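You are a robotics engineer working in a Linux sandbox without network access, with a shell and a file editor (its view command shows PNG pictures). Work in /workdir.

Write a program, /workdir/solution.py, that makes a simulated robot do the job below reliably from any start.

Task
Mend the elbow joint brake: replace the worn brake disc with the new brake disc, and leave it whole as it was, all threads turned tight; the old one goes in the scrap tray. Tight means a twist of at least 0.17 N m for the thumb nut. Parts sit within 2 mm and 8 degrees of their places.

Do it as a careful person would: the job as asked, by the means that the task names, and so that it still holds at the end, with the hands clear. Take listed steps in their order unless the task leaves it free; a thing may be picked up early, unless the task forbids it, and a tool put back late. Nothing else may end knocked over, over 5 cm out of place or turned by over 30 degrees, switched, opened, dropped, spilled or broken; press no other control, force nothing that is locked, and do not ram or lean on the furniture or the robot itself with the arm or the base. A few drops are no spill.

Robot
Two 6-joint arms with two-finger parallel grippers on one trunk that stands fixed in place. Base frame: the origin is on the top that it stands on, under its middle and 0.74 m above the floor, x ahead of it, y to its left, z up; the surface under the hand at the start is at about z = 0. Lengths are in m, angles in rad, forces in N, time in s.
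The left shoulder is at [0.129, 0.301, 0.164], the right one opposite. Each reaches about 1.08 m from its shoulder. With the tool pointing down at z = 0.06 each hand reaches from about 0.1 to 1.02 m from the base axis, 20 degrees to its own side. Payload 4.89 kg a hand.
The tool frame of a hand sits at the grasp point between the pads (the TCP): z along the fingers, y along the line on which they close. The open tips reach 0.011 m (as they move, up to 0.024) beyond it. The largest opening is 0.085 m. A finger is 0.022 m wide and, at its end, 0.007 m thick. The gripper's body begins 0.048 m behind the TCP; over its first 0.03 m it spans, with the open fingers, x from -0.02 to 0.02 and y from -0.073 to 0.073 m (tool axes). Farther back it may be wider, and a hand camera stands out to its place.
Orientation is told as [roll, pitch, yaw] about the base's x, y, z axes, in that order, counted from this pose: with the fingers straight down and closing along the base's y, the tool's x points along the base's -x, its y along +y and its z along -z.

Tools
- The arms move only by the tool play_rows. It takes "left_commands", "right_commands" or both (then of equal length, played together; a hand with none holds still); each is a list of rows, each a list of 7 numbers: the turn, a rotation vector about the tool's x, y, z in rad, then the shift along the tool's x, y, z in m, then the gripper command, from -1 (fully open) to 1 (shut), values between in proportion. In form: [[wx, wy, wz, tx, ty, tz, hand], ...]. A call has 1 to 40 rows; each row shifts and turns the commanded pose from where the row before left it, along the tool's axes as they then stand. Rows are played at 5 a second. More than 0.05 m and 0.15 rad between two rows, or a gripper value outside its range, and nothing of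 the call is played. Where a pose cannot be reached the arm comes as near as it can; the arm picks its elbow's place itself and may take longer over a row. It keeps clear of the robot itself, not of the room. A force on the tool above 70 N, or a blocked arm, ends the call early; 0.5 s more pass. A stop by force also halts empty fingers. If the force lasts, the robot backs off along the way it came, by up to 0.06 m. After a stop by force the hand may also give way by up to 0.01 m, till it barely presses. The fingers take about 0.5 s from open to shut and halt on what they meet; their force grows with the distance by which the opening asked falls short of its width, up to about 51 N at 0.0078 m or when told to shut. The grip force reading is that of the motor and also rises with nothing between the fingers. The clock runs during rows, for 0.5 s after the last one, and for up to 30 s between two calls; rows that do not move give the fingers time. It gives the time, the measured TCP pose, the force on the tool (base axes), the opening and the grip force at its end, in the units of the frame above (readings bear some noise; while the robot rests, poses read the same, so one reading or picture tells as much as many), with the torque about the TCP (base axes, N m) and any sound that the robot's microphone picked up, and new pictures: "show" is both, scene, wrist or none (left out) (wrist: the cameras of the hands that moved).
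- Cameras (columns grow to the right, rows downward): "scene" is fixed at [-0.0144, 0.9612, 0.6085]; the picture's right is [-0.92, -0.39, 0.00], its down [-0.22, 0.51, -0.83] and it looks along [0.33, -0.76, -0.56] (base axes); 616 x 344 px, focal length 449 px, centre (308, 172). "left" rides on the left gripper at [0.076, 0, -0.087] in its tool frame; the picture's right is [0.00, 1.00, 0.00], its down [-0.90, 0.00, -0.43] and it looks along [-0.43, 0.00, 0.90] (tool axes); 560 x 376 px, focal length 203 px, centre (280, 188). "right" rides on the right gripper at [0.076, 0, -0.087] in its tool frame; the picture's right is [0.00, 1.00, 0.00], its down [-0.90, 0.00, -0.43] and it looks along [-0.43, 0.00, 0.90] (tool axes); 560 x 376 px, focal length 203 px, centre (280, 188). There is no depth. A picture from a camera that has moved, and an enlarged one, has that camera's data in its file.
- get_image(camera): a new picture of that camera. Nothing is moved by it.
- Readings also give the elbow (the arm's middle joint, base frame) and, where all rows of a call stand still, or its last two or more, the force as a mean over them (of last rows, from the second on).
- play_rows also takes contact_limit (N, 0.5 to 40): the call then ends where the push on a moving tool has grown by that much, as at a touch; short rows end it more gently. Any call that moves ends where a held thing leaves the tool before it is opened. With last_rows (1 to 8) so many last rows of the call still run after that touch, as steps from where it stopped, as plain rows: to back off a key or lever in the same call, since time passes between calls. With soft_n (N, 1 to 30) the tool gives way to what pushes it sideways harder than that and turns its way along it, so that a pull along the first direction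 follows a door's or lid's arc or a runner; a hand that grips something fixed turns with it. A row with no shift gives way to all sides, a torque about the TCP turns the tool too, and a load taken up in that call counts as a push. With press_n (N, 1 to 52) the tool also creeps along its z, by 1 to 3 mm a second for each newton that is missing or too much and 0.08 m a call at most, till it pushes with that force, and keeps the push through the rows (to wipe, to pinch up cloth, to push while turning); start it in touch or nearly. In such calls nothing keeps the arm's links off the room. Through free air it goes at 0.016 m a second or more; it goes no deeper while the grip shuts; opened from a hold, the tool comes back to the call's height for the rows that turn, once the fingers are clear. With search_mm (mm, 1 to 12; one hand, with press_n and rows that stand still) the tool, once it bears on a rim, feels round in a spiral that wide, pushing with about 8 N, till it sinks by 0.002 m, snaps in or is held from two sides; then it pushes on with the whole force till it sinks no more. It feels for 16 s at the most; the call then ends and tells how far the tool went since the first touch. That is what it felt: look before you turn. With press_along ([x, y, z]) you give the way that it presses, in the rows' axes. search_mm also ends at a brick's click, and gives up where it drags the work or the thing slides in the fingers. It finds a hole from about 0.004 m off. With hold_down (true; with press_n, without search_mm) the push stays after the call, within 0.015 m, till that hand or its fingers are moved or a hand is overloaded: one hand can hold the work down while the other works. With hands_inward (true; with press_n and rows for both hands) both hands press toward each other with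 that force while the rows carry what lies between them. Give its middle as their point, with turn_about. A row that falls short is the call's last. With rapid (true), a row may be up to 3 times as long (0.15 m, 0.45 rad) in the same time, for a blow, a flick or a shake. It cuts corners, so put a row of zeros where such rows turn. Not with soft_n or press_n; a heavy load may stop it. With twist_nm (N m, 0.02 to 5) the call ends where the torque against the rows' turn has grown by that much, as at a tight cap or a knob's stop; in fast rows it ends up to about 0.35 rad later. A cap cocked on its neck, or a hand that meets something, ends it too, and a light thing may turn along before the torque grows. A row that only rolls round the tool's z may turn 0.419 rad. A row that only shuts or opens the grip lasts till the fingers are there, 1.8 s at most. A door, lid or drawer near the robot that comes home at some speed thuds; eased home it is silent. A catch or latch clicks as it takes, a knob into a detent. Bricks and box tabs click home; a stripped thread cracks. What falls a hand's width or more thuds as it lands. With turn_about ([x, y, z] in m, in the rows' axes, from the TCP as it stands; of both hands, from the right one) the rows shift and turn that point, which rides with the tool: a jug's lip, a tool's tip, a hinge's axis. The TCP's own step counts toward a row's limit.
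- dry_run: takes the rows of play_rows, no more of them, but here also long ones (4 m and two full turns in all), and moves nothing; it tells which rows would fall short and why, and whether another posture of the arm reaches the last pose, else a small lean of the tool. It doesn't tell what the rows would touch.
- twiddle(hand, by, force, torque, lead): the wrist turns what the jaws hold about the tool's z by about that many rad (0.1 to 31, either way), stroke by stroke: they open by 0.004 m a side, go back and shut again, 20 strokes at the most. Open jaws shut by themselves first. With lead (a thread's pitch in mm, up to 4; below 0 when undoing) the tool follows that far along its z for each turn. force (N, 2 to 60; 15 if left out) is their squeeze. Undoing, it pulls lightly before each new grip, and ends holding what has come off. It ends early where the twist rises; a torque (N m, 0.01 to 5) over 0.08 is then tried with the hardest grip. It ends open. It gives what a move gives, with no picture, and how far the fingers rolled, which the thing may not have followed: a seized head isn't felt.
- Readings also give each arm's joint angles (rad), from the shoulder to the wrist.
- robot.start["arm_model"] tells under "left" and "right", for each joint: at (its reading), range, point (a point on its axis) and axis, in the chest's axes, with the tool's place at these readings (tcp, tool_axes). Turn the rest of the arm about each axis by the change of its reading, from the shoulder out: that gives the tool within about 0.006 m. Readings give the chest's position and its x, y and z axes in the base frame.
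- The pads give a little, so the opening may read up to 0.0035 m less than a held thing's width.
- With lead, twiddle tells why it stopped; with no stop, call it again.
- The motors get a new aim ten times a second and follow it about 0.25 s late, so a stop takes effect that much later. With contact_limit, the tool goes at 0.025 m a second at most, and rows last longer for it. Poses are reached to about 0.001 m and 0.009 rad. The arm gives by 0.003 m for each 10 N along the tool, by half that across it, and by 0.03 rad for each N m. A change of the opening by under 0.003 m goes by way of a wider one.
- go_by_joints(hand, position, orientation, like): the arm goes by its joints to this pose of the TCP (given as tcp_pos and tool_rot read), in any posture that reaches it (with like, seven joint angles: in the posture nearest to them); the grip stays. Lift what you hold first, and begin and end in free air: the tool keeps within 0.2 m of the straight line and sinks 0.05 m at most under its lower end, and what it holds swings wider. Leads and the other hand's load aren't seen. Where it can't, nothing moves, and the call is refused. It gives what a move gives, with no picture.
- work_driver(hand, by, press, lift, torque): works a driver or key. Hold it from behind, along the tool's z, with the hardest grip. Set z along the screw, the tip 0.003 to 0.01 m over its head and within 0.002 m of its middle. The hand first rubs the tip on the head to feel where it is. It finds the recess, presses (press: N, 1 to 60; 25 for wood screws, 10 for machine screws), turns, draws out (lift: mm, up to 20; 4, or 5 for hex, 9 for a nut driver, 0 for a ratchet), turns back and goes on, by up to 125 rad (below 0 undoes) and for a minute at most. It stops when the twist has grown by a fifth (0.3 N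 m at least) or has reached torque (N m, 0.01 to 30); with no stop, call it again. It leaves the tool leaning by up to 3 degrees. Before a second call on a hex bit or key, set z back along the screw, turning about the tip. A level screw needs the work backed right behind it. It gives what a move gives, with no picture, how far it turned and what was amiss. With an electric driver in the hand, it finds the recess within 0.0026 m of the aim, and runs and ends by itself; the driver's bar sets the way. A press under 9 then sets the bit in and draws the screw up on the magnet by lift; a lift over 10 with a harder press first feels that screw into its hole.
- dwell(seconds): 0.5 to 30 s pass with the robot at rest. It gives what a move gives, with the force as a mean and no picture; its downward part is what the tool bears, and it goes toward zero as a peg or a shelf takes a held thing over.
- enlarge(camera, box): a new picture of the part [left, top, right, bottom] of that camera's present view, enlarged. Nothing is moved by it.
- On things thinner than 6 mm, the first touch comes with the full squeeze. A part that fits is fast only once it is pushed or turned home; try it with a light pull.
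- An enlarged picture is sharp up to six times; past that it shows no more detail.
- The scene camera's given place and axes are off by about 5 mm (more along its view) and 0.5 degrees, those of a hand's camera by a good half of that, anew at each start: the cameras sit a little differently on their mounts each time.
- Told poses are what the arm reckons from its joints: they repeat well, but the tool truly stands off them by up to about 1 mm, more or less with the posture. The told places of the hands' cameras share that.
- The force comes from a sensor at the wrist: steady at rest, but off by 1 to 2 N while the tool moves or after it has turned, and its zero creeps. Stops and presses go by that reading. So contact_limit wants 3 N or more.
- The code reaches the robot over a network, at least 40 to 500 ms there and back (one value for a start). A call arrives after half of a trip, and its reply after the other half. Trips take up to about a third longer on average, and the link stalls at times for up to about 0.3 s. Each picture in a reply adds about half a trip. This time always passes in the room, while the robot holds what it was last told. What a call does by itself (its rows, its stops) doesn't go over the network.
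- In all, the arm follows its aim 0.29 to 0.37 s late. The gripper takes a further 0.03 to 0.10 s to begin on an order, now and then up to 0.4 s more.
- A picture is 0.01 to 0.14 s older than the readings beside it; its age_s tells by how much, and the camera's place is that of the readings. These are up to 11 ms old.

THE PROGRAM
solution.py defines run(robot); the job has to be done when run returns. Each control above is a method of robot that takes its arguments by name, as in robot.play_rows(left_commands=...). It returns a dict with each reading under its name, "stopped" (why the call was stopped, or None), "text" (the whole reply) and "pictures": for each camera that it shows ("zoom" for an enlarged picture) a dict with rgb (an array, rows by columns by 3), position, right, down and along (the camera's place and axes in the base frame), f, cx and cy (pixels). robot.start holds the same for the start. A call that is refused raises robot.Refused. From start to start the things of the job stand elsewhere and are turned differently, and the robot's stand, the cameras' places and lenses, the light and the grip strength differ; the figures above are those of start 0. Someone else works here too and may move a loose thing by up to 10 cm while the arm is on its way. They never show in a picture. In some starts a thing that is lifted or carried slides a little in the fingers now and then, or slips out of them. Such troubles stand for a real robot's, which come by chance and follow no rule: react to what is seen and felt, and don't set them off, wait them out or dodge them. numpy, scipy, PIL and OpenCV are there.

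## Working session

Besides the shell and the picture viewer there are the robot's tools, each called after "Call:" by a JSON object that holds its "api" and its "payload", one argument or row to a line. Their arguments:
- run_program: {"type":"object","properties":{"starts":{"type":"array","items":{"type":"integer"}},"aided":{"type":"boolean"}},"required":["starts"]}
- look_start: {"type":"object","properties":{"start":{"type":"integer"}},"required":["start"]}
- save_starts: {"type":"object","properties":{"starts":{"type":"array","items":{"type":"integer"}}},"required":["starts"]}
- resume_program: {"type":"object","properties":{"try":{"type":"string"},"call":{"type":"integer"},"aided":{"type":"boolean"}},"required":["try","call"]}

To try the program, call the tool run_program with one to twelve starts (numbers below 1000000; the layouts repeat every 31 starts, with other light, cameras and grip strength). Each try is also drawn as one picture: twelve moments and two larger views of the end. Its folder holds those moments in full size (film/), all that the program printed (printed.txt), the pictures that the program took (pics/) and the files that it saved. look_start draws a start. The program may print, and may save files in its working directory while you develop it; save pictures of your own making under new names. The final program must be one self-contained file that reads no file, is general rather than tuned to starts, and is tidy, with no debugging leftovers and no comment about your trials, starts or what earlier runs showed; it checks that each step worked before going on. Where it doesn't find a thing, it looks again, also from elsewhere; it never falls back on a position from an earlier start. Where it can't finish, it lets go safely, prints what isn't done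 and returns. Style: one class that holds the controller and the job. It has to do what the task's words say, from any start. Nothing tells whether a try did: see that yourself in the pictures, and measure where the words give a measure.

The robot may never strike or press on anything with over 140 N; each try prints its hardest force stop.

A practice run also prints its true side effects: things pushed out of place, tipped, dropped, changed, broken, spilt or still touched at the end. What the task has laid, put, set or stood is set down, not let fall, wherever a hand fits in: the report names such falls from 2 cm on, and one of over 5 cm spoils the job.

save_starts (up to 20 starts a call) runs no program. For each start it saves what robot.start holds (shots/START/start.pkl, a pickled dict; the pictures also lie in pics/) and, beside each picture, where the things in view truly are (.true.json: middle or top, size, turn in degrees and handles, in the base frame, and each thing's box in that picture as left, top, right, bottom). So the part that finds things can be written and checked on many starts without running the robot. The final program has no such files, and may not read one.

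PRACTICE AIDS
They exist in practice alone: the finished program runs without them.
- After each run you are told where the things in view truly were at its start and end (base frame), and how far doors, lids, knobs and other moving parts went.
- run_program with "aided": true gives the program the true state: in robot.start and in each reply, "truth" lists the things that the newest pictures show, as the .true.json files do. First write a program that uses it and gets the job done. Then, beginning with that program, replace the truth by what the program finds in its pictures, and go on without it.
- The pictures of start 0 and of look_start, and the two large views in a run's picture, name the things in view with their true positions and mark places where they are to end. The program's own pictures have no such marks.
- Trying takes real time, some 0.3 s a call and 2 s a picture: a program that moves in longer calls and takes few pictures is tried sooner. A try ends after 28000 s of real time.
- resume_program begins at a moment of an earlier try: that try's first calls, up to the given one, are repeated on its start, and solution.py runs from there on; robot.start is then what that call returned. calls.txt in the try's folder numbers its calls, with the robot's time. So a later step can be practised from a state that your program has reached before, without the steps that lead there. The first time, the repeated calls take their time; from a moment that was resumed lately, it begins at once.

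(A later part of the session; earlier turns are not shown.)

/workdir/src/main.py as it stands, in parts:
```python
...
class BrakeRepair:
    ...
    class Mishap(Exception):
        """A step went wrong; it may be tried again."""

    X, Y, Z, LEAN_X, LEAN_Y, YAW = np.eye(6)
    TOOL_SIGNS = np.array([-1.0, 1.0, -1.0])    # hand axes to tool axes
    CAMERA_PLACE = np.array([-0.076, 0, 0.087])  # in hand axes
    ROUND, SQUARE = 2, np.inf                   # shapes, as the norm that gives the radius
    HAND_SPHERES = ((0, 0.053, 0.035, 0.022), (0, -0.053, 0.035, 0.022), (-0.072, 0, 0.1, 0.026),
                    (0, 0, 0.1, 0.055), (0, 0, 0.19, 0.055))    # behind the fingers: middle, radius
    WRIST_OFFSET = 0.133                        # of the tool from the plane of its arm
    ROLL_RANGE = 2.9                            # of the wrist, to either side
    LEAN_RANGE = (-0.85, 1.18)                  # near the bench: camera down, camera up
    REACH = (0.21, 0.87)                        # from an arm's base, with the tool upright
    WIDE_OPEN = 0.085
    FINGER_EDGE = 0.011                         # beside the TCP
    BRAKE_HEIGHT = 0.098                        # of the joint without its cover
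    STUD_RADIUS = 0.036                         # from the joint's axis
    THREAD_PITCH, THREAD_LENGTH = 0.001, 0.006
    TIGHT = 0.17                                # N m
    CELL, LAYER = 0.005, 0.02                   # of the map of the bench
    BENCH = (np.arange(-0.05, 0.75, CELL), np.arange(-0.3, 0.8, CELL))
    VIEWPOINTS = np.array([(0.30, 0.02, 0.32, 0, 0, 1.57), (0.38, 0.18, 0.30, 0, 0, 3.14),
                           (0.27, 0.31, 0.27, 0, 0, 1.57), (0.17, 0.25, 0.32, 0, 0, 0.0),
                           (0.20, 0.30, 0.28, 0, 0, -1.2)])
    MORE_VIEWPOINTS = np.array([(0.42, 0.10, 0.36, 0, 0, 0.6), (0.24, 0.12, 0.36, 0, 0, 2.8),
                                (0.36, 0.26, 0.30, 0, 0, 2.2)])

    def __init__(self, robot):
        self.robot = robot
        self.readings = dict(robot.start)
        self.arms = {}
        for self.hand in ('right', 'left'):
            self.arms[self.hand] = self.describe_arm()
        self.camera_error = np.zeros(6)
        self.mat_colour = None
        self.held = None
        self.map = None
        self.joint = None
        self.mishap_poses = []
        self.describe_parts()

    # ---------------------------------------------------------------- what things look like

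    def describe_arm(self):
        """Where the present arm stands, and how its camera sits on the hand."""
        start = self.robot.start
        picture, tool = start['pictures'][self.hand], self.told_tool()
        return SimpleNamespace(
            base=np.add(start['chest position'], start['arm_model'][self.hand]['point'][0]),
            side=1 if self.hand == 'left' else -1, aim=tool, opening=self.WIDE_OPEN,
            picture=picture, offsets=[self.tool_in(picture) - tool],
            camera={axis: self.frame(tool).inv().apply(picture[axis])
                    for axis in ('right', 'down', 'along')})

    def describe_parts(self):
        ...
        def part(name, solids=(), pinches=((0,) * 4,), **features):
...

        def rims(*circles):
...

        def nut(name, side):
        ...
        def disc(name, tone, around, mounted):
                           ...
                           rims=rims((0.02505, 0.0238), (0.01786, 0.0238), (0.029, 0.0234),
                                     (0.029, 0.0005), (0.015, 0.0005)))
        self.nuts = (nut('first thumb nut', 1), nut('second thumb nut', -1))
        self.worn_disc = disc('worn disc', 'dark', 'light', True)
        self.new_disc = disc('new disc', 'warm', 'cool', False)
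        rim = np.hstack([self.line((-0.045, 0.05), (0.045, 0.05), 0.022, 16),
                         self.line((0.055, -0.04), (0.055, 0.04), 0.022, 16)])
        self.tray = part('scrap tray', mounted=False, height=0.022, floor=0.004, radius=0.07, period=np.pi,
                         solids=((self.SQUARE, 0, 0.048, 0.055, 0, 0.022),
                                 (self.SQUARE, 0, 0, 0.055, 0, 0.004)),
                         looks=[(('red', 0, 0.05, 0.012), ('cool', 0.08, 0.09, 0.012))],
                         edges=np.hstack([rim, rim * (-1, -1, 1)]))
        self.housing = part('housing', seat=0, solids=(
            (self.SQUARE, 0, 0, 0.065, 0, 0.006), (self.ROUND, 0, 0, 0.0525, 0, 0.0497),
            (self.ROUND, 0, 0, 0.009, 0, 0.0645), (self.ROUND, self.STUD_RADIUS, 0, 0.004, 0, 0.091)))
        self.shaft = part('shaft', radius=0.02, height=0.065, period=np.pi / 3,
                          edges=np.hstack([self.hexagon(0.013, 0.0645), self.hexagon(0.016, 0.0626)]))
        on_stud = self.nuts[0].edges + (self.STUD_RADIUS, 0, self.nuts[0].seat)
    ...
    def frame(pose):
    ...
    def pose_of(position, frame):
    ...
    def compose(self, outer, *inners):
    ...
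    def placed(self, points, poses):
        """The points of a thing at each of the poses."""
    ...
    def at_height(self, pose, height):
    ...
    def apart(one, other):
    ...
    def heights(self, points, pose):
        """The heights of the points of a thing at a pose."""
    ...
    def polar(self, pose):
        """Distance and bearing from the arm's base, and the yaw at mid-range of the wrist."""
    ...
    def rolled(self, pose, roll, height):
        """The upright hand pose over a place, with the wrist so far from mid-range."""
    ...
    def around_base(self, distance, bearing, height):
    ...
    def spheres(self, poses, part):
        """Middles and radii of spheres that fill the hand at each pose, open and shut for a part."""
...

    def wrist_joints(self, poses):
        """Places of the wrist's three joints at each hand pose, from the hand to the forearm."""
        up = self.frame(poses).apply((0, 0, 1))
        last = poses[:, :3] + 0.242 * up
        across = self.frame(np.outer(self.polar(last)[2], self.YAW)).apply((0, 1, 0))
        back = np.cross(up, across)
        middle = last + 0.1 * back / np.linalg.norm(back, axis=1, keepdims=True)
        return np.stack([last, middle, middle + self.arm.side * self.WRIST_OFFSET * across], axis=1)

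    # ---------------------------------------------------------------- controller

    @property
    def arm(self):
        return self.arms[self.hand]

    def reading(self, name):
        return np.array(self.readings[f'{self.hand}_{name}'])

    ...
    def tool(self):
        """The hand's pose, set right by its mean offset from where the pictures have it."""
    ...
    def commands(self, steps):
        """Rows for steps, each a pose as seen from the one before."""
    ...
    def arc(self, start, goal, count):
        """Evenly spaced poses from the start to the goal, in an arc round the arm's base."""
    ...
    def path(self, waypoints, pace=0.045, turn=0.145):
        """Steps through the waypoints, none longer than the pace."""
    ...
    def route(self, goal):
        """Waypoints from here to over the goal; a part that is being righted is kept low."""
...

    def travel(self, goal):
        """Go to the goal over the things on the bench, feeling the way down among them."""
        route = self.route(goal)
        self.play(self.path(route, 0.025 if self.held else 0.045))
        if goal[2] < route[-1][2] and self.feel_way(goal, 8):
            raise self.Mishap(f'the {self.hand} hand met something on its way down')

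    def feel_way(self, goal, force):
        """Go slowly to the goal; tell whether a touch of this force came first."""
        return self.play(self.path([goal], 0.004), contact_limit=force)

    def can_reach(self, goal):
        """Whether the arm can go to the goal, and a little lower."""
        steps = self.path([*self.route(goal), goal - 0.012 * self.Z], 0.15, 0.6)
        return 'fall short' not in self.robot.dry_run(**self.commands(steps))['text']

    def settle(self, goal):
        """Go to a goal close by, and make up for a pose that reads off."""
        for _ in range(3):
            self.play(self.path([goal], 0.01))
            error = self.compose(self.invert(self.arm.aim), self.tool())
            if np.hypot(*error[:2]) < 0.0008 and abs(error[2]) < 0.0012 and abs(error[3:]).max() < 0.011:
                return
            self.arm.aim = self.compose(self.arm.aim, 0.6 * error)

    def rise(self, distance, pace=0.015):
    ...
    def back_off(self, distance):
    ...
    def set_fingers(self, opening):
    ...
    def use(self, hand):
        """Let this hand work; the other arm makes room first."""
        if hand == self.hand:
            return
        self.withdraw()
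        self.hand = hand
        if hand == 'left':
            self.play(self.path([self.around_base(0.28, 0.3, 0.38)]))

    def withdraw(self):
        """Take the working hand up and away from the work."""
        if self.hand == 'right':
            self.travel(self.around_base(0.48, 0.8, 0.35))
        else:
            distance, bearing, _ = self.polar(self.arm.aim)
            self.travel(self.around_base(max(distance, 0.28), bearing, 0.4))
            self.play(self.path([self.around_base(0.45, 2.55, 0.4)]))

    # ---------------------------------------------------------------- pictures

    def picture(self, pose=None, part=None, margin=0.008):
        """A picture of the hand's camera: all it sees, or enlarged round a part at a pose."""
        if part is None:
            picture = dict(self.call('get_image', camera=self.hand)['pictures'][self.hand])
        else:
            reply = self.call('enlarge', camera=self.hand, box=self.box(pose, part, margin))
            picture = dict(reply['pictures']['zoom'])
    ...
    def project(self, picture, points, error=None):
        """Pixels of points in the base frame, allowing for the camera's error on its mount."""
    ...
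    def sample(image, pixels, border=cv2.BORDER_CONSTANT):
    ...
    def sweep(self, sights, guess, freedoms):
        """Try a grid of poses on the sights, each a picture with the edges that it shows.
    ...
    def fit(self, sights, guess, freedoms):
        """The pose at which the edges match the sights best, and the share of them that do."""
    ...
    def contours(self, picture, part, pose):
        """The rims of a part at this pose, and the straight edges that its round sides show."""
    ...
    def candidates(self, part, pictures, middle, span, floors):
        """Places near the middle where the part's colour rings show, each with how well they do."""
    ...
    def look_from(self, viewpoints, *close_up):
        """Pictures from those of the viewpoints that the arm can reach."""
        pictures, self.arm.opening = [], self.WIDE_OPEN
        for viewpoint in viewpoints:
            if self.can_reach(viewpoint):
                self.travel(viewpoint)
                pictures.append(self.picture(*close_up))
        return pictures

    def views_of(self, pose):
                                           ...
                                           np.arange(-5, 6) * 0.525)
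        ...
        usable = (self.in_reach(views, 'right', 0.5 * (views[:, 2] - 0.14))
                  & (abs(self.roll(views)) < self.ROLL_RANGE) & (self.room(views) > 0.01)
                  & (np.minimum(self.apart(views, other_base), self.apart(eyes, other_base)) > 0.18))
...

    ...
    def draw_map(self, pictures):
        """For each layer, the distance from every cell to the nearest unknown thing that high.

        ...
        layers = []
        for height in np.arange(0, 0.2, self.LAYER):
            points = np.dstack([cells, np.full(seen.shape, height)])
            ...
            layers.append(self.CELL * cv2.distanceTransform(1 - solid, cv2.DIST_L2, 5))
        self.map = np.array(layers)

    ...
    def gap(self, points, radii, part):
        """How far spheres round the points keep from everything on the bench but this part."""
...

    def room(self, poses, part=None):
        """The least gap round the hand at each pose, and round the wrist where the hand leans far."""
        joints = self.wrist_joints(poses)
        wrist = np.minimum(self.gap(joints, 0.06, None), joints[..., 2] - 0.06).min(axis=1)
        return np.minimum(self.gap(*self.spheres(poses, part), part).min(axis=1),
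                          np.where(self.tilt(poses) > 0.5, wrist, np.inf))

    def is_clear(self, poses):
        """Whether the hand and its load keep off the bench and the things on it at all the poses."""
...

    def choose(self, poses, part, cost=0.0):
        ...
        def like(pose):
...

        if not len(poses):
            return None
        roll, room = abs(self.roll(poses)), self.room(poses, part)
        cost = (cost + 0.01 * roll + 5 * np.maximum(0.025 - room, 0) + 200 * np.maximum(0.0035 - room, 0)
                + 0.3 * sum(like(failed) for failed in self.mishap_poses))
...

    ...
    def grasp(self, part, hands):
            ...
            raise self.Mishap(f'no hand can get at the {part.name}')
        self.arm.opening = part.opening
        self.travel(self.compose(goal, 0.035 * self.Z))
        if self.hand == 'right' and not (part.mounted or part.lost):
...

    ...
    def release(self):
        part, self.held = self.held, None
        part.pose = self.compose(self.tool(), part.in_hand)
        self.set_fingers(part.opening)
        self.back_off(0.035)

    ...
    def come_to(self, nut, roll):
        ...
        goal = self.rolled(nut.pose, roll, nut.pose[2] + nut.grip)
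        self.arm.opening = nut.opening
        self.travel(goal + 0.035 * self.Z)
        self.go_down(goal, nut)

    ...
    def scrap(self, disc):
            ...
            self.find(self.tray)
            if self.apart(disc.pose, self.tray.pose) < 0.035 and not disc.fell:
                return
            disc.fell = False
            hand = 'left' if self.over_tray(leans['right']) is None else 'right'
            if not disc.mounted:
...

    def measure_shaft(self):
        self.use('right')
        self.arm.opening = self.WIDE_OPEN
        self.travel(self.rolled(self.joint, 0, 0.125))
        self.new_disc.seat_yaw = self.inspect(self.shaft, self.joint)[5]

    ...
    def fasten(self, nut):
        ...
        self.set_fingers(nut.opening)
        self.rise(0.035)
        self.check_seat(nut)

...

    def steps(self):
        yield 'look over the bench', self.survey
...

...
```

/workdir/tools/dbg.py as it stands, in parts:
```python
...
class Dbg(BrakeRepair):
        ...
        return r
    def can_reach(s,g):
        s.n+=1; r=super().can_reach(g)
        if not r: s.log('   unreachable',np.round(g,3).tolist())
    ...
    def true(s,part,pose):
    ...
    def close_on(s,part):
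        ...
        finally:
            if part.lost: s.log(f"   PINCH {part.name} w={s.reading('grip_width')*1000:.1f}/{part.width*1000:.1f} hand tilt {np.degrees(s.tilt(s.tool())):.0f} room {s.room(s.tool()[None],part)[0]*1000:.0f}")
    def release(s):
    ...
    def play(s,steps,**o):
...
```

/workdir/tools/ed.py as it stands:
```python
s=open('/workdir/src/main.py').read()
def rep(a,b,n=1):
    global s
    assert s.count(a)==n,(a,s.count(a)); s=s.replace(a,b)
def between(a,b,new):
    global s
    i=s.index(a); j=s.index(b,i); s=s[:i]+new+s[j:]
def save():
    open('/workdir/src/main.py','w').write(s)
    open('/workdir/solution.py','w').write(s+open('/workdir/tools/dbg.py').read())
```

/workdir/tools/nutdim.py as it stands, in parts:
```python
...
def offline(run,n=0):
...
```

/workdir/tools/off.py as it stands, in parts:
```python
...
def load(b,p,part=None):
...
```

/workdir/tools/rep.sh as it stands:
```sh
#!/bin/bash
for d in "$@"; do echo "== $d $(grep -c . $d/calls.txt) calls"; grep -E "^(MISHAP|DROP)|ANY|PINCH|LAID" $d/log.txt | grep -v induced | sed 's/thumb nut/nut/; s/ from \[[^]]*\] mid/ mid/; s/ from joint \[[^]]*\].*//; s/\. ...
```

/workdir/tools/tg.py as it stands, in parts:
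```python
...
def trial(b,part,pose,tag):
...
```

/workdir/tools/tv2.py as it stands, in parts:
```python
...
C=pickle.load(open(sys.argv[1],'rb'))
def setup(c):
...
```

View /workdir/v/m.png

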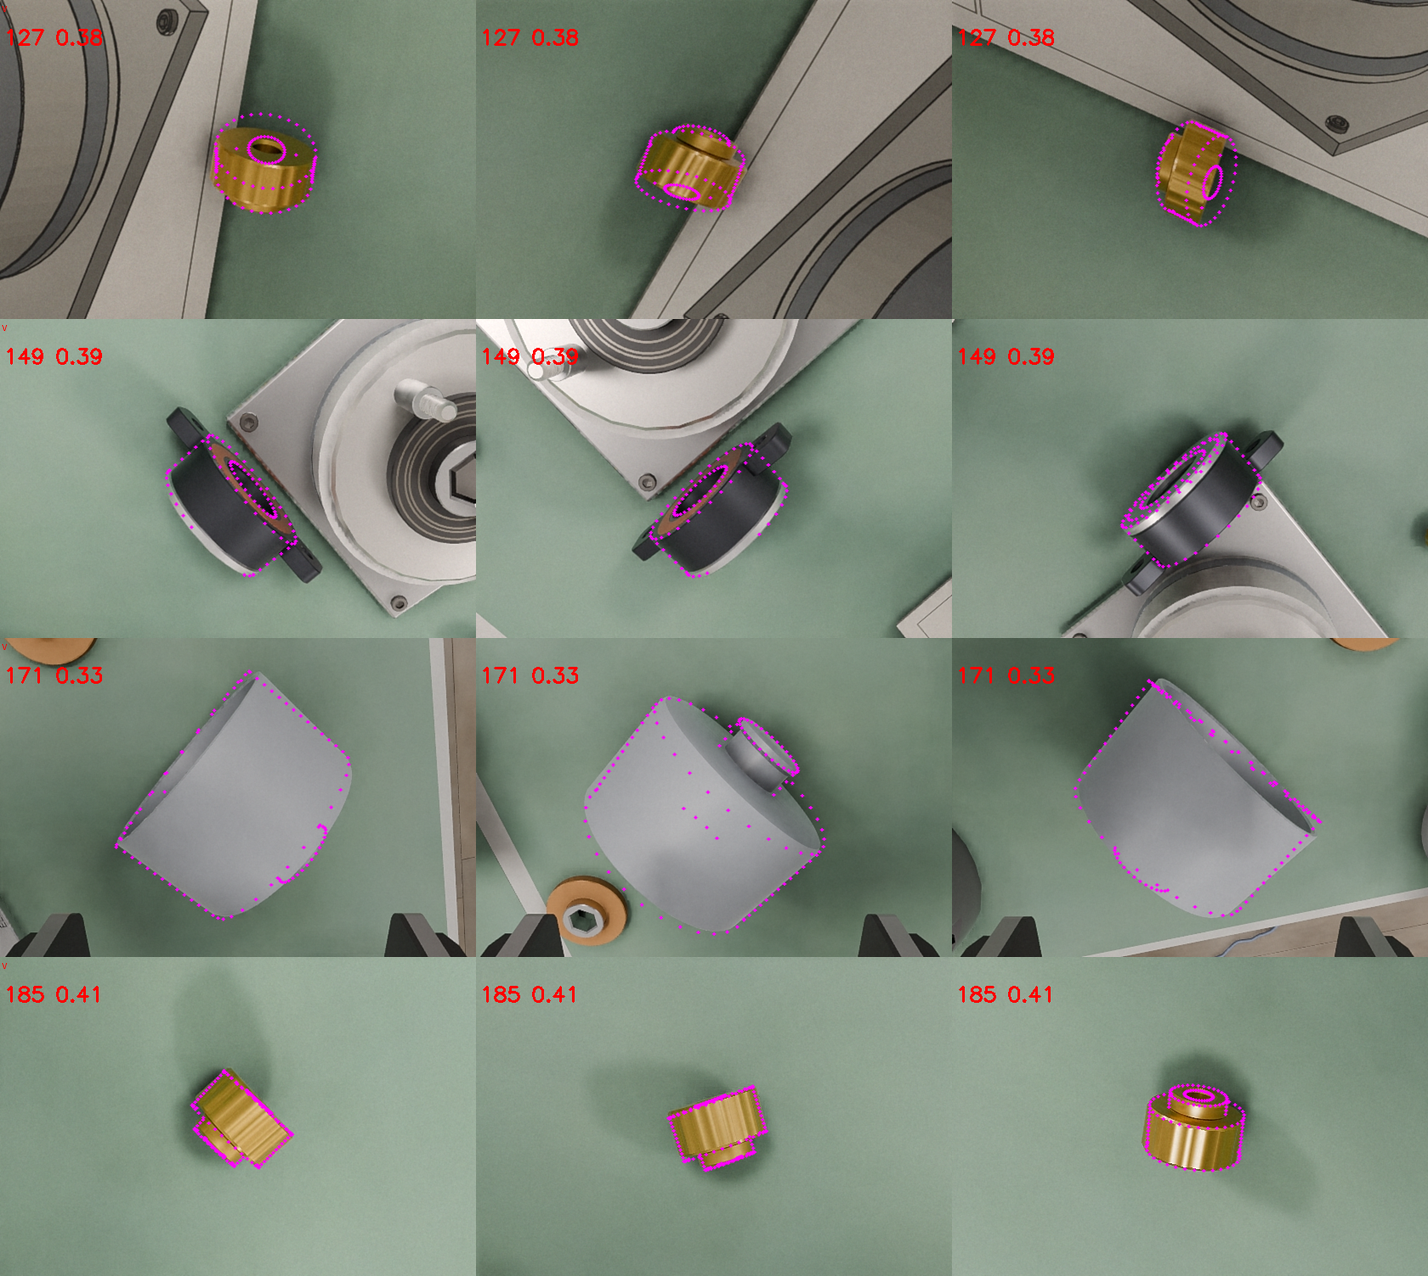

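```bash
cd /workdir && cat > tools/tv3.py <<'E'
import sys; sys.path[:0]=['tools','.']
from tv2 import *
def tone(b,pics,part,pose,f):
    mid=np.array([0,0,part.height/2]); pts=b.placed(mid+f*(part.hull-mid),pose[None])
    return np.mean([b.sample(p['tones'][part.looks[-1][0][0]],b.project(p,pts)) for p in pics])
def one(k):
    c=C[k]; b,pictures,part=setup(c); place=c['place']; self=b
    floors=np.arange(max(place[2]-.03,-.004),place[2]+.03,.003)
    place=b.candidates(part,pictures,place,part.radius+.04,floors)[0][0]
    def sights(middle, attitude):
        pose = self.compose(middle, attitude)
        return [(picture, self.placed(self.contours(picture, part, pose), attitude[None])[:, 0]) for picture in pictures]
    def rough(tilt, heading):
        attitude = self.compose(tilt * (np.cos(heading) * self.LEAN_X + np.sin(heading) * self.LEAN_Y), -part.height / 2 * self.Z)
        middle = self.at_height(place, max(place[2] + part.height / 2, -self.heights(part.rims[0], attitude).min()))
        contrast, amounts, _ = self.sweep(sights(middle, attitude), middle, list(zip(shifts, (3, 3, 4))))
        return contrast, middle + amounts @ shifts, attitude
    shifts = (0.002 + 0.25 * part.radius) * np.array([self.X, self.Y, 1.5 * self.Z])
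    fine = [*((shift / 4, 2) for shift in shifts), (0.12 * self.LEAN_X, 1), (0.12 * self.LEAN_Y, 1)]
    out=[]
    for tilt in np.linspace(0, np.pi, 13):
        headings = np.linspace(0, 2 * np.pi, max(round(24 * np.sin(tilt)), 1), endpoint=False)
        trials = sorted((rough(tilt, heading) for heading in headings), key=lambda trial: -trial[0])
        for con, middle, attitude in trials[:2]:
            l=f'{np.degrees(tilt):.0f} c{con:.3f}'; best=0
            for it in range(3):
                middle, share = self.fit(sights(middle, attitude), middle, fine)
                pose = self.compose(middle, attitude); best=max(best,share)
                attitude=self.compose(self.pose_of(np.zeros(3),self.frame(pose)),-part.height/2*self.Z); middle=middle*(1,1,1,0,0,0)
                l+=f' | t{np.degrees(b.tilt(pose)):.0f} e{np.linalg.norm(middle[:3]-c["centre"])*1000:.0f} s{share:.2f} c{tone(b,pictures,part,pose,.92):.2f} low{self.heights(part.rims[0], pose).min()*1000:.1f}'
            out.append((best,l))
    return f"case {k} t{c['tilt']}\n"+'\n'.join(l for _,l in sorted(out)[::-1][:6])
if __name__=='__main__':
    with Pool(2) as p:
        for l in p.imap(one,[int(a) for a in sys.argv[2:]]): print(l)
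E
OMP_NUM_THREADS=1 python tools/tv3.py v/all.pkl 127 171 149 185
```

```text
case 127 t90
60 c0.251 | t59 e2 s0.38 c0.86 low-1.5 | t60 e2 s0.37 c0.86 low-1.2 | t59 e2 s0.36 c0.86 low-1.3
105 c0.258 | t93 e2 s0.37 c0.95 low-1.0 | t91 e1 s0.34 c0.96 low-0.1 | t90 e1 s0.38 c0.97 low-0.1
75 c0.264 | t88 e0 s0.35 c0.97 low0.8 | t89 e1 s0.36 c0.97 low0.4 | t89 e1 s0.36 c0.97 low0.4
90 c0.288 | t91 e2 s0.34 c0.95 low-0.7 | t91 e1 s0.35 c0.96 low-0.6 | t91 e1 s0.33 c0.96 low-0.5
45 c0.241 | t38 e3 s0.30 c0.86 low-0.9 | t34 e7 s0.34 c0.86 low-3.6 | t32 e6 s0.31 c0.86 low-2.8
60 c0.250 | t54 e3 s0.33 c0.86 low-1.3 | t60 e3 s0.34 c0.85 low-1.3 | t60 e3 s0.33 c0.85 low-1.5
case 171 t90
105 c0.099 | t92 e16 s0.30 c0.82 low1.4 | t91 e17 s0.36 c0.82 low1.0 | t91 e17 s0.35 c0.82 low0.9
75 c0.118 | t84 e1 s0.33 c0.91 low-2.3 | t84 e1 s0.32 c0.91 low-2.7 | t88 e2 s0.32 c0.92 low-1.2
90 c0.139 | t89 e1 s0.29 c0.91 low-0.2 | t89 e1 s0.31 c0.91 low-0.1 | t89 e1 s0.27 c0.91 low-0.3
105 c0.100 | t92 e1 s0.20 c0.93 low1.2 | t90 e2 s0.26 c0.92 low-0.5 | t89 e2 s0.28 c0.91 low-1.3
60 c0.101 | t71 e6 s0.19 c0.83 low-3.8 | t76 e5 s0.26 c0.87 low-2.2 | t84 e2 s0.25 c0.90 low-1.8
60 c0.096 | t63 e8 s0.21 c0.82 low-2.9 | t63 e8 s0.26 c0.82 low-3.5 | t66 e8 s0.25 c0.83 low-2.2
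case 149 t90
75 c0.156 | t83 e2 s0.36 c0.75 low-2.8 | t89 e2 s0.47 c0.65 low-1.2 | t89 e2 s0.51 c0.64 low-1.3
120 c0.140 | t108 e5 s0.38 c0.66 low-2.8 | t97 e2 s0.43 c0.58 low-2.1 | t90 e2 s0.48 c0.61 low-1.1
105 c0.153 | t98 e5 s0.30 c0.53 low-3.7 | t96 e4 s0.32 c0.51 low-3.1 | t90 e2 s0.42 c0.63 low-1.6
90 c0.177 | t92 e2 s0.36 c0.62 low-0.2 | t95 e2 s0.37 c0.53 low-2.9 | t102 e4 s0.39 c0.47 low-1.8
90 c0.176 | t90 e1 s0.39 c0.62 low-0.6 | t90 e2 s0.39 c0.61 low-0.4 | t90 e2 s0.39 c0.60 low-0.4
105 c0.152 | t94 e3 s0.31 c0.62 low-3.6 | t101 e4 s0.29 c0.62 low-3.6 | t102 e4 s0.39 c0.59 low-2.0
case 185 t90
120 c0.228 | t113 e1 s0.33 c0.80 low-0.4 | t94 e1 s0.52 c0.98 low1.4 | t93 e0 s0.50 c0.99 low0.5
135 c0.216 | t123 e3 s0.27 c0.77 low1.9 | t112 e2 s0.28 c0.77 low0.1 | t93 e0 s0.48 c0.96 low0.5
105 c0.250 | t92 e1 s0.41 c0.96 low0.4 | t92 e0 s0.42 c0.97 low0.4 | t92 e1 s0.45 c0.97 low0.3
75 c0.231 | t87 e2 s0.41 c0.86 low3.1 | t86 e5 s0.40 c0.84 low5.5 | t86 e5 s0.43 c0.84 low5.5
105 c0.250 | t92 e1 s0.36 c0.91 low0.0 | t92 e1 s0.37 c0.92 low-0.2 | t93 e1 s0.41 c0.93 low-0.1
60 c0.220 | t70 e1 s0.29 c0.75 low1.1 | t86 e3 s0.40 c0.86 low3.3 | t87 e3 s0.41 c0.86 low3.3
```

```bash
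cd /workdir && python - <<'E'
s=open('tools/tv3.py').read()
i=s.index("            l=f'{np.degrees(tilt)"); 
s=s[:i]+'''            rec=dict(rough=con,its=[])
            for it in range(2):
                middle, share = self.fit(sights(middle, attitude), middle, fine)
                pose = self.compose(middle, attitude)
                attitude=self.compose(self.pose_of(np.zeros(3),self.frame(pose)),-part.height/2*self.Z); middle=middle*(1,1,1,0,0,0)
                S=sights(middle,attitude)
                rec['its'].append(dict(pose=pose,mid=middle[:3],tilt=np.degrees(b.tilt(pose)),share=share,tone=tone(b,pictures,part,pose,.92),tone8=tone(b,pictures,part,pose,.8),low=self.heights(part.rims[0], pose).min(),
                    c1=self.sweep(S,middle,[(shifts[0]/24,1)])[0],c2=self.sweep(S,middle,[(shifts[0]/8,1)])[0],n=sum(e.shape[1] for _,e in S)))
            out.append(rec)
    return k,out
def safe(k):
    try: return one(k)
    except IndexError: return k,[]
if __name__=='__main__':
    cv2.setNumThreads(1)
    with Pool(2) as p: R=dict(p.map(safe,range(len(C)),1))
    pickle.dump(R,open('v/fits.pkl','wb'))
'''
open('tools/tv4.py','w').write(s)
E
OMP_NUM_THREADS=1 nohup python tools/tv4.py v/all.pkl > v/tv4.log 2>&1 &
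sleep 5; cd /workdir; N=60 W=110 tools/rep.sh runs/024_start9 | grep -v "T \[.*zzz" | head -48
```

```text
== runs/024_start9 1850 calls
DROP second nut
   ANY 190 second nut mid [109.8, 186.7, 10.1] tilt 161 share 0.59 T [0.11, 0.188, 0.011] t158
   PINCH second nut w=23.1/22.8 hand tilt 20 room 12
   LAID second nut tilt 90 hand 50 low 4.4 at
   ANY 227 second nut mid [1.2, 209.4, 6.4] tilt 179 share 0.56 T [0.001, 0.21, 0.008] t180
   PINCH second nut w=22.8/22.8 hand tilt 32 room 26
   LAID second nut tilt 90 hand 60 low 8.2 at
   ANY 265 second nut mid [-3.2, 181.7, 6.2] tilt 179 share 0.67 T [-0.003, 0.183, 0.008] t180
   PINCH second nut w=0.0/22.8 hand tilt 51 room 26
MISHAP call 278 the fingers did not close on the second nut
   ANY 297 second nut mid [50.7, 211, 6.2] tilt 179 share 0.53 T [0.051, 0.211, 0.008] t180
   PINCH second nut w=22.8/22.8 hand tilt 41 room 29
   LAID second nut tilt 90 hand 50 low 6.7 at
   ANY 334 second nut mid [-0.6, 210.8, 6.7] tilt 179 share 0.61 T [-0.001, 0.212, 0.008] t180
   PINCH second nut w=22.8/22.8 hand tilt 31 room 26
   LAID second nut tilt 90 hand 59 low 8.7 at
   ANY 372 second nut mid [15.1, 194.1, 11.6] tilt 93 share 0.51 T [0.015, 0.194, 0.012] t90
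   PINCH second nut w=22.8/22.8 hand tilt 17 room 23
   LAID second nut tilt 90 hand 20 low 0.9 at
   ANY 410 second nut mid [13.1, 193.8, 10.7] tilt 94 share 0.42 T [0.013, 0.195, 0.011] t90
   ANY 422 second nut mid [108.2, 132.9, 7.3] tilt 37 share 0.29 T [0.013, 0.195, 0.011] t90
   ANY 434 second nut mid [117.9, 136.7, 7.7] tilt 39 share 0.27 T [0.013, 0.195, 0.011] t90
   ANY 446 second nut mid [95.9, 129.2, 12] tilt 92 share 0.33 T [0.013, 0.195, 0.011] t90
   ANY 473 second nut mid [114.2, 162.7, 6.6] tilt 178 share 0.26 T [0.013, 0.195, 0.011] t90
   ANY 485 second nut mid [124.9, 138.3, 9.7] tilt 99 share 0.26 T [0.013, 0.195, 0.011] t90
   ANY 506 second nut mid [272.6, 275.1, 61.1] tilt 105 share 0.38 T [0.273, 0.155, 0.008] t0
   ANY 518 second nut mid [272.1, 275.2, 61.7] tilt 66 share 0.36 T [0.273, 0.155, 0.008] t0
MISHAP call 524 the second nut is not to be seen
   ANY 543 second nut mid [12.8, 193.7, 11.2] tilt 92 share 0.48 T [0.013, 0.195, 0.011] t90
   PINCH second nut w=22.8/22.8 hand tilt 19 room 40
   LAID second nut tilt 91 hand 19 low 0.4 at
   ANY 582 second nut mid [14.4, 195.9, 11.1] tilt 94 share 0.42 T [0.014, 0.197, 0.012] t90
   PINCH second nut w=22.8/22.8 hand tilt 6 room 20
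   LAID second nut tilt 90 hand 10 low 0.8 at
   ANY 618 second nut mid [12.2, 194.6, 10.1] tilt 95 share 0.46 T [0.012, 0.196, 0.011] t90
   PINCH second nut w=22.8/22.8 hand tilt 16 room 30
   LAID second nut tilt 90 hand 20 low 0.7 at
   ANY 655 second nut mid [12.5, 193.9, 9.9] tilt 95 share 0.46 T [0.012, 0.195, 0.012] t90
   PINCH second nut w=23.1/22.8 hand tilt 15 room 30
   LAID second nut tilt 90 hand 19 low 0.9 at
   ANY 692 second nut mid [12.4, 193.4, 10.7] tilt 95 share 0.45 T [0.012, 0.195, 0.012] t90
   PINCH second nut w=22.8/22.8 hand tilt 15 room 35
   LAID second nut tilt 90 hand 20 low 0.7 at
   ANY 730 second nut mid [11.7, 193.3, 11.2] tilt 96 share 0.52 T [0.011, 0.195, 0.011] t90
   PINCH second nut w=22.8/22.8 hand tilt 14 room 35
   LAID second nut tilt 90 hand 20 low 1.3 at
   ANY 769 second nut mid [12.2, 189.9, 10.6] tilt 95 share 0.46 T [0.012, 0.191, 0.012] t90
```

```bash
cd /workdir && grep -n -B7 -A2 "blocked" runs/024_start14/log.txt | cut -c1-260 | head -30; awk '$1 ~ /^[0-9]+$/ {split($0,a,"p="); split(a[2],p,/[, ]/); if (p[2]<60 && p[3]<150) print}' runs/024_start14/log.txt | cut -c1-150 | head
```

```text
292- 403 t683 r lift/lift n3 conta=30 p=396.2,52.4,37.9 r=0.131,-0.858,0.215 F=-0,1,-4 Tz=-0.09 w=58.4
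293- 405 t688 r set_down/travel n19  p=397.7,105.3,132.3 r=-0.021,1.173,0.019 F=2,-3,0 Tz=-0.44 w=58.4
294- 406 t693 r set_down/travel n21 conta=8 p=397.5,105.5,50.0 r=-0.023,1.180,0.017 F=-1,0,-3 Tz=0.01 w=58.4
295- 407 t695 r park/set_down n7 conta=4 p=397.4,105.7,37.8 r=-0.020,1.178,0.016 F=1,-0,-3 Tz=-0.01 w=58.1 stopped in row 6 
296- 408 t696 r release/set_fingers n1  p=397.4,105.7,38.0 r=-0.020,1.178,0.016 F=1,-0,1 Tz=-0.06 w=78.8
297- 409 t697 r release/back_off n3  p=429.0,105.4,51.3 r=-0.023,1.178,0.017 F=0,0,-0 Tz=0.02 w=78.8 the right forearm leant on something, up to 27 N
298-   LAID magnet tilt 62 hand 67 low -0.3 at [382.0, 105.0]
299: 414 t699 r find_lying/travel n12  p=427.4,105.5,63.5 r=-0.025,1.185,0.016 F=1,-0,0 Tz=-0.03 w=85.1 the right forearm leant on something, up to 66 N hardest press of base, trunk or arm so far: 63 N stops so far: 1 stopped in row 3 the arm was blocked
300:MISHAP call 414 the right arm fell short of its pose: stopped in row 3 (right hand): the arm was blocked; the commanded pose is now the measured one
301- 415 t700 r _run_code/set_fingers n1  p=427.2,105.5,63.4 r=-0.025,1.185,0.016 F=0,0,0 Tz=0.03 w=85.1 hardest press of base, trunk or arm so far: 63 N stops so far: 1
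302- 420 t704 r find_lying/travel n12  p=392.8,105.8,169.9 r=-0.004,0.001,0.792 F=2,2,-4 Tz=0.04 w=85.1 hardest press of base, trunk or arm so far: 63 N stops so far: 1
 397 t670 r grasp/travel n17  p=369.2,47.7,133.8 r=0.123,-0.856,0.209 F=0,0,1 Tz=-0.04 w=78.4
 398 t676 r grasp/travel n22 conta=8 p=369.5,47.7,49.2 r=0.125,-0.855,0.212 F=-0,0,-0 Tz=-0.03 w=78.4
 399 t677 r go_down/settle n1  p=373.5,48.2,46.3 r=0.123,-0.856,0.211 F=-1,1,-0 Tz=-0.1 w=78.4
 400 t678 r go_down/settle n1  p=373.4,49.4,46.0 r=0.125,-0.855,0.212 F=-0,1,0 Tz=-0.1 w=78.4
 401 t680 r grasp/go_down n8 conta=6 p=396.0,52.7,26.7 r=0.125,-0.855,0.212 F=-0,-1,0 Tz=0.11 w=78.4
 402 t682 r close_on/set_fingers n1  p=395.9,52.5,26.9 r=0.134,-0.859,0.216 F=1,-1,0 Tz=0.13 w=58.4
 403 t683 r lift/lift n3 conta=30 p=396.2,52.4,37.9 r=0.131,-0.858,0.215 F=-0,1,-4 Tz=-0.09 w=58.4
```

```bash
cd /workdir && python - <<'E'
import json,glob,collections
for s in range(20):
    T={}
    for f in glob.glob(f'shots/{s}/pics/*.true.json'):
        d=json.load(open(f)); L=d if isinstance(d,list) else d.get('things',d)
        for t in L: T[t['name']]=t
    if s==0: print(list(T))
    print(s,[(n[:14],[round(x,2) for x in t.get('centre',t.get('top',[]))],[round(x,2) for x in t.get('size',[])],t.get('yaw')) for n,t in T.items() if max(t.get('size',[0]))>.15])
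E
grep -l "leant on" runs/*/log.txt
```

```text
['new brake disc', 'joint cover', 'scrap', 'leaflet', 'legend plate', 'red contact block', 'cable gland', 'green contact block', 'scrap tray']
0 [('leaflet', [0.57, -0.27, 0.13], [0.42, 0.19, 0.27], -90.0)]
1 [('leaflet', [0.52, 0.38, 0.13], [0.42, 0.19, 0.27], -94.0)]
2 [('leaflet', [0.57, -0.27, 0.13], [0.42, 0.19, 0.27], -90.0)]
3 [('leaflet', [0.61, 0.41, 0.13], [0.42, 0.19, 0.27], -94.0)]
4 [('leaflet', [0.59, 0.43, 0.13], [0.42, 0.19, 0.27], -82.0)]
5 [('leaflet', [0.54, 0.36, 0.13], [0.42, 0.19, 0.27], -83.0)]
6 [('leaflet', [0.57, -0.27, 0.13], [0.42, 0.19, 0.27], -90.0)]
7 [('leaflet', [0.59, 0.36, 0.13], [0.42, 0.19, 0.27], -95.0)]
8 [('leaflet', [0.57, -0.27, 0.13], [0.42, 0.19, 0.27], -90.0)]
9 [('leaflet', [0.5, 0.36, 0.13], [0.42, 0.19, 0.27], -106.0)]
10 [('leaflet', [0.58, 0.41, 0.13], [0.42, 0.19, 0.27], -104.0)]
11 [('leaflet', [0.6, 0.38, 0.13], [0.42, 0.19, 0.27], -100.0)]
12 [('leaflet', [0.6, 0.37, 0.13], [0.42, 0.19, 0.27], -101.0)]
13 [('leaflet', [0.63, 0.27, 0.13], [0.42, 0.19, 0.27], -93.0)]
14 [('leaflet', [0.62, -0.32, 0.13], [0.42, 0.19, 0.27], -90.0)]
15 [('leaflet', [0.59, 0.34, 0.13], [0.42, 0.19, 0.27], -79.0)]
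16 [('leaflet', [0.57, -0.27, 0.13], [0.42, 0.19, 0.27], -90.0)]
17 [('leaflet', [0.57, -0.27, 0.13], [0.42, 0.19, 0.27], -90.0)]
18 [('leaflet', [0.56, 0.36, 0.13], [0.42, 0.19, 0.27], -75.0)]
19 [('leaflet', [0.62, -0.32, 0.13], [0.42, 0.19, 0.27], -90.0)]
runs/022_start11/log.txt
runs/024_start14/log.txt
```

```bash
cd /workdir && grep -n -B3 -A1 "leant on" runs/022_start11/log.txt | cut -c1-230 | head -12; cat > tools/showmap.py <<'E'
import sys; sys.path[:0]=['tools','.']
from nutdim import *
ims=[]
for run in sys.argv[1:]:
    b,P,pic=offline(run,30)
    b.LAYER=.02
    pics=[]
    for n,p in P.items():
        if p['who']=='survey':
            b.mat_colour=p['mat']; b.camera_error=np.zeros(6); b.call=lambda *a,**k:{'pictures':{b.hand:p}}; b.tool_in=lambda q:np.zeros(6); b.told_tool=lambda:np.zeros(6); pics.append(b.picture())
    b.draw_map(pics)
    h=(b.map==0).sum(0)*.02
    im=cv2.applyColorMap(np.uint8(h/h.max()*255),cv2.COLORMAP_TURBO)[::-1,::-1]
    im=cv2.resize(im,None,fx=3,fy=3,interpolation=0); cv2.putText(im,f'{run} max {h.max():.2f}',(4,20),0,.6,(255,255,255),2); ims.append(im)
cv2.imwrite('v/m.png',np.hstack(ims))
E
python - <<'E'
import sys; sys.path.insert(0,'tools')
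from ed import *
rep("for height in np.arange(0, 0.2, self.LAYER):","for height in np.arange(0, self.TALLEST, self.LAYER):")
rep("    CELL, LAYER = 0.005, 0.02                   # of the map of the bench","    CELL, LAYER, TALLEST = 0.005, 0.02, 0.3     # of the map of the bench")
save()
E
python tools/showmap.py 024_start14 024_start9
```

```text
173- 205 t420 r close_on/set_fingers n1  p=446.5,92.2,28.0 r=0.237,0.263,2.407 F=0,0,1 Tz=0.02 w=22.8
174- 206 t421 r lift/lift n4 conta=30 p=446.5,92.4,39.4 r=0.237,0.263,2.407 F=0,-0,-2 Tz=-0.03 w=22.8
175- 208 t428 r set_down/travel n27  p=492.5,115.1,131.7 r=0.725,0.634,-0.852 F=12,-9,4 Tz=0.63 w=22.8
176: 209 t434 r set_down/travel n25 conta=8 p=491.6,116.1,32.9 r=0.727,0.634,-0.852 F=0,0,-0 Tz=0.06 w=22.8 the right forearm leant on something, up to 6 N
177: 210 t436 r park/set_down n7 conta=4 p=491.9,116.6,23.0 r=0.726,0.634,-0.851 F=0,0,2 Tz=-0.06 w=22.8 the right forearm leant on something, up to 8 N stopped in row 5 
178- 211 t437 r release/set_fingers n1  p=491.8,116.6,22.9 r=0.726,0.634,-0.851 F=-0,-0,0 Tz=-0.05 w=38.4
```

View /workdir/v/m.png

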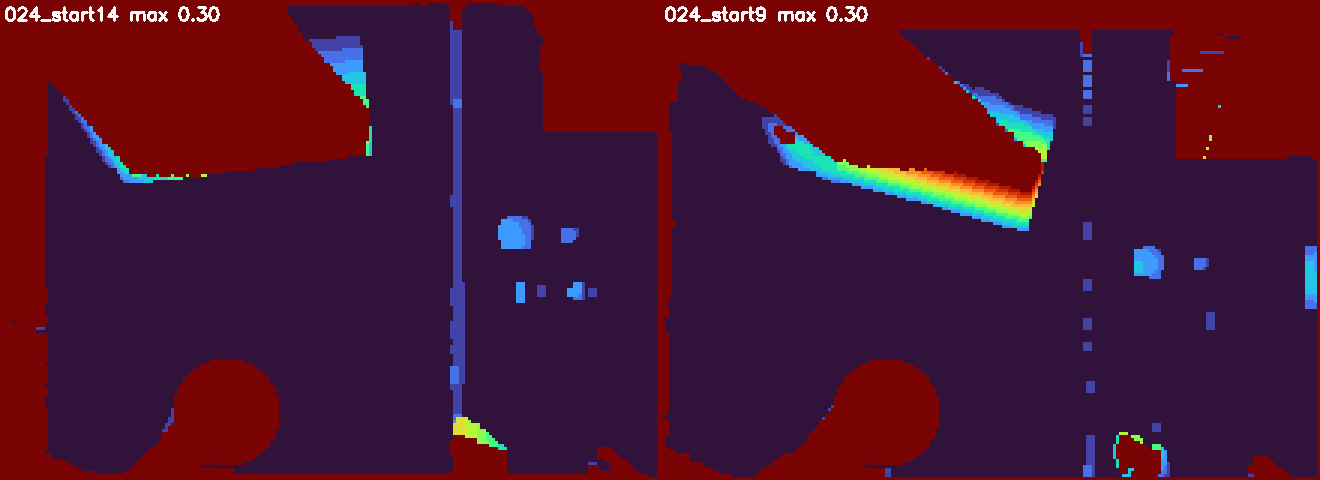

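```bash
cd /workdir && python - <<'E'
import sys; sys.path.insert(0,'tools')
from ed import *
# arm model
between("    def wrist_joints(self, poses):","    # ---------------------------------------------------------------- controller",'''    def arm_points(self, poses):
        """At each hand pose: the wrist's three joints and two points of the forearm; the stretch."""
        up = self.frame(poses).apply((0, 0, 1))
        last = poses[:, :3] + 0.242 * up
        across = self.frame(np.outer(self.polar(last)[2], self.YAW)).apply((0, 1, 0))
        back = np.cross(up, across)
        middle = last + 0.1 * back / np.linalg.norm(back, axis=1, keepdims=True)
        first = middle + self.arm.side * self.WRIST_OFFSET * across
        stretch = np.linalg.norm(self.arm.base - first, axis=1, keepdims=True) / self.ARM_LENGTH
        bend = Rotation.from_rotvec(np.arccos(np.minimum(stretch, 1)) * across)
        step = bend.apply(self.arm.base - first) / stretch / 8
        return np.stack([last, middle, first, first + step, first + 2 * step], axis=1), stretch[:, 0]

''')
rep("    WRIST_OFFSET = 0.133 ","    ARM_LENGTH = 0.817                          # upper arm and forearm\n    WRIST_OFFSET = 0.133 ")
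between("    def room(self, poses, part=None):","    def is_clear(",'''    def room(self, poses, part=None):
        """The least gaps at each pose: one row for the hand, one for the wrist and forearm."""
        arm = self.arm_points(poses)[0]
        return np.array([self.gap(*self.spheres(poses, part), part).min(axis=1),
                         np.minimum(self.gap(arm, 0.06, None), arm[..., 2] - 0.06).min(axis=1)])

''')
rep("(self.room(views) > 0.01)","(self.room(views).min(axis=0) > 0.01)")
rep("        self.map = np.array(layers)","        self.map = np.array([*layers, np.ones(seen.shape)])")
between("        roll, room = abs(self.roll(poses)), self.room(poses, part)","        return None\n\n    def is_other",'''        overs = self.compose(poses, self.APPROACH * self.Z)
        roll, room = abs(self.roll(poses)), np.minimum(self.room(poses, part), self.room(overs, part))
        crowding = (5 * np.maximum(0.025 - room, 0) + 200 * np.maximum(0.0035 - room, 0)).sum(axis=0)
        cost = cost + 0.01 * roll + crowding + 0.3 * sum(like(failed) for failed in self.mishap_poses)
        usable = ((roll < self.ROLL_RANGE) & (self.arm_points(overs)[1] < 0.995)
                  & ((room.min(axis=0) > -0.004) | (not part.lost)))
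        for _ in range(24):
            if usable.any():
                best = np.where(usable, cost, np.inf).argmin()
                if self.can_reach(overs[best], poses[best] - 0.012 * self.Z):
                    return poses[best]
                usable &= ~like(poses[best])
''')
rep("    FINGER_EDGE = 0.011 ","    APPROACH = 0.035                            # the last of the way to a part, along the fingers\n    FINGER_EDGE = 0.011 ")
rep("self.travel(self.compose(goal, 0.035 * self.Z))","self.travel(self.compose(goal, self.APPROACH * self.Z), part.opening)")
rep("        self.arm.opening = part.opening\n        self.travel(","        self.travel(")
rep("self.back_off(0.035)","self.back_off(self.APPROACH)")
rep("        self.arm.opening = nut.opening\n        self.travel(goal + 0.035 * self.Z)","        self.travel(goal + self.APPROACH * self.Z, nut.opening)")
rep("self.rise(0.035)","self.rise(self.APPROACH)")
rep("        self.arm.opening = self.WIDE_OPEN\n        self.travel(self.rolled(self.joint, 0, 0.125))","        self.travel(self.rolled(self.joint, 0, 0.125), self.WIDE_OPEN)")
rep("        pictures, self.arm.opening = [], self.WIDE_OPEN\n","        pictures = []\n")
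rep("                self.travel(viewpoint)\n","                self.travel(viewpoint, self.WIDE_OPEN)\n")
between("    def travel(self, goal):","    def feel_way(",'''    def travel(self, goal, opening=None):
        """Go to the goal over the things on the bench, feeling the way down among them."""
        up, over = self.route(goal)
        pace = 0.025 if self.held else 0.045
        if up[2] > self.arm.aim[2]:
            self.play(self.path([up], pace))
        self.play(self.path([over], pace))
        if opening and opening != self.arm.opening:
            self.set_fingers(opening)
        if goal[2] < over[2] and self.feel_way(goal, 8):
            raise self.Mishap(f'the {self.hand} hand met something on its way down')

''')
between("    def can_reach(self, goal):","    def settle(",'''    def can_reach(self, goal, *onward):
        """Whether the arm can travel to the goal, and go on from there to further poses."""
        steps = self.path([*self.route(goal), goal, *onward], 0.06, 0.3)
        return 'fall short' not in self.robot.dry_run(**self.commands(steps[:40]))['text']

''')
between("    def withdraw(self):","    # ---------------------------------------------------------------- pictures",'''    def rest_pose(self):
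        """A pose high over the bench, in the midst of the arm's reach."""
        return self.around_base(*((0.48, 0.8, 0.35) if self.hand == 'right' else (0.28, 0.3, 0.38)))

    def withdraw(self):
        """Take the working hand up and away from the work."""
        if self.hand == 'right':
            self.travel(self.rest_pose())
        else:
            distance, bearing, _ = self.polar(self.arm.aim)
            self.travel(self.around_base(max(distance, 0.28), bearing, 0.4))
            self.play(self.path([self.around_base(0.45, 2.55, 0.4)]))

    def free_hand(self):
        """Open empty fingers a little, and ease an arm away from a limit that it has come to."""
        if not self.held:
            self.set_fingers(self.reading('grip_width') + 0.012)
        for _ in range(4):
            if not self.can_reach(self.rest_pose()):
                self.feel_way(self.arc(self.arm.aim, self.rest_pose(), 16)[1], 5)

''')
rep("self.play(self.path([self.around_base(0.28, 0.3, 0.38)]))","self.play(self.path([self.rest_pose()]))")
between("        self.mishap_poses = []\n        for tries_left","    def steps(self):",'''        self.mishap_poses = []
        for tries_left in reversed(range(8)):
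            try:
                if self.mishap_poses:
                    self.free_hand()
                return step(*arguments)
            except self.Mishap as mishap:
                print(f'{step.__name__}: {mishap}')
                if not tries_left:
                    raise
                self.mishap_poses.append(self.tool())
                for part in arguments[:1]:
                    part.lost = not part.mounted

''')
# tray
rep('''solids=((self.SQUARE, 0, 0.048, 0.055, 0, 0.022),
                                 (self.SQUARE, 0, 0, 0.055, 0, 0.004)),''','''solids=((self.SQUARE, 0.005, 0.044, 0.05, 0, 0.022),
                                 (self.SQUARE, 0.005, 0, 0.05, 0, 0.004)),''')
rep('''            if self.apart(disc.pose, self.tray.pose) < 0.035 and not disc.fell:
                return
            disc.fell = False
''','''            if self.apart(disc.pose, self.tray.pose) < 0.035 and (not disc.fell or len(self.mishap_poses) > 4):
                return
''')
rep('''        part.pose = self.compose(self.tool(), part.in_hand)
        self.set_fingers(part.opening)''','''        part.pose, part.fell = self.compose(self.tool(), part.in_hand), False
        self.set_fingers(part.opening)''')
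save()
E
sed -i 's/def can_reach(s,g):/def can_reach(s,g,*a):/; s/super().can_reach(g)/super().can_reach(g,*a)/; s/room {s.room(s.tool()\[None\],part)\[0\]\*1000:.0f}/room {np.round(s.room(s.tool()[None],part)[:,0]*1000).tolist()}/' tools/dbg.py; cat v/tv4.log; ls -la v/fits.pkl; cat tools/tg.py
```

```text
-rw-r--r-- 1 agent agent 2107 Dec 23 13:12 v/fits.pkl
import sys,time; sys.path[:0]=['tools','.']
from nutdim import *
def world(run,n):
    b,P,pic=offline(run,10); b.hand='right'
    for a in b.arms.values(): a.base=np.r_[a.base[:2],.164]
    b.draw_map([pic(k) for k in sorted(P)[:5]]) if b.cover.pose is not None else None
    return b
def setup(run,n):
    b0,P,pic=offline(run,20); b0.hand='right'
    for a in b0.arms.values(): a.base=np.r_[a.base[:2],.164]
    b0.draw_map([pic(k) for k in sorted(P)[:5]])
    b,P,pic=offline(run,n); b.map=b0.map; b.hand='right'; b.housing.pose=b.joint
    for a in b.arms.values(): a.base=np.r_[a.base[:2],.164]
    b.can_reach=lambda g:True; b.mishap_poses=[]
    return b
def rest(b,part,xy,tilt,head,floor=0,spin=0):
    p=np.array([*xy,0,tilt*np.cos(head),tilt*np.sin(head),spin]); p[2]=floor-b.heights(part.hull,p).min(); return p
def trial(b,part,pose,tag):
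    part.pose=pose; part.lost=True; part.mounted=False; b.held=None; t=time.process_time()
    for k,pinch in enumerate(part.pinches):
        *line,part.width,part.opening=pinch
        poses,cost=b.righting_grips(part,*line); g=b.choose(poses,part,cost)
        if g is not None: break
    else: print(tag,'NO GRIP'); return
    i=np.argmin(abs(poses-g).sum(1)); part.in_hand=b.compose(b.invert(g),pose); b.held=part; b.arm.aim=g+.012*b.Z; t1=time.process_time()-t
    lean=lambda g:np.degrees(np.arcsin(-b.frame(g).apply((1,0,0))[2]))
    out=f"{tag}: pinch {k} n={len(poses)} cost {cost[i]:.2f} lean {lean(g):.0f} tilt {np.degrees(b.tilt(g)):.0f} roll {b.roll(g):.1f} room {b.room(g[None],part)[0]*1000:.0f}"
    def sd(goal):
        p=b.compose(goal,part.in_hand); r=b.route(goal+.012*b.Z)
        print(out,f"| park {np.round(goal[:2],2)} lean {lean(goal):.0f} roll {b.roll(goal):.1f} room {b.room(goal[None],part)[0]*1000:.0f} part tilt {np.degrees(b.tilt(p)):.0f} low {b.heights(part.hull,p).min()*1000:.1f} route z {r[0][2]*1000:.0f} {t1:.1f}s {time.process_time()-t-t1:.1f}s")
    b.set_down=sd; b.park(); b.held=None
if __name__=='__main__':
    b=setup('022_start4',240); print(np.round(b.joint,3),[(p.name,p.mounted,np.round(p.pose[:3],3).tolist()) for p in b.parts])
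    J=b.joint[:2]
    for part in(b.new_disc,b.magnet,b.nuts[0],b.cover):
        old=part.pose
        for tag,xy,tilt,head,floor in(('flip',(.2,.08),np.pi,0,0),('flip by joint',J+(0,-.065-part.radius-.003),np.pi,0,0),('side',(.2,.08),np.pi/2,.5,0),('side2',(.2,.08),np.pi/2,3.5,0),('t20',(.2,.08),.35,1,0)):
            trial(b,part,rest(b,part,xy,tilt,head,floor),part.name[-6:]+' '+tag)
        part.pose=old
    n=b.nuts[0]
    for tag,xy,tilt,head,floor in(('plate up',J+(.048,.048),.01,0,.006),('plate side',J+(.048,.048),1.57,0,.006),('housing flip',J+(.03,0),3.14,0,.05),('housing side',J+(.03,0),1.57,1,.05)):
        trial(b,n,rest(b,n,xy,tilt,head,floor),'nut '+tag)
    n.pose=old
    trial(b,b.new_disc,rest(b,b.new_disc,J,.28,1,.056),'disc on shaft')
    trial(b,b.new_disc,rest(b,b.new_disc,J,2.9,1,.058),'disc flip on shaft')
```

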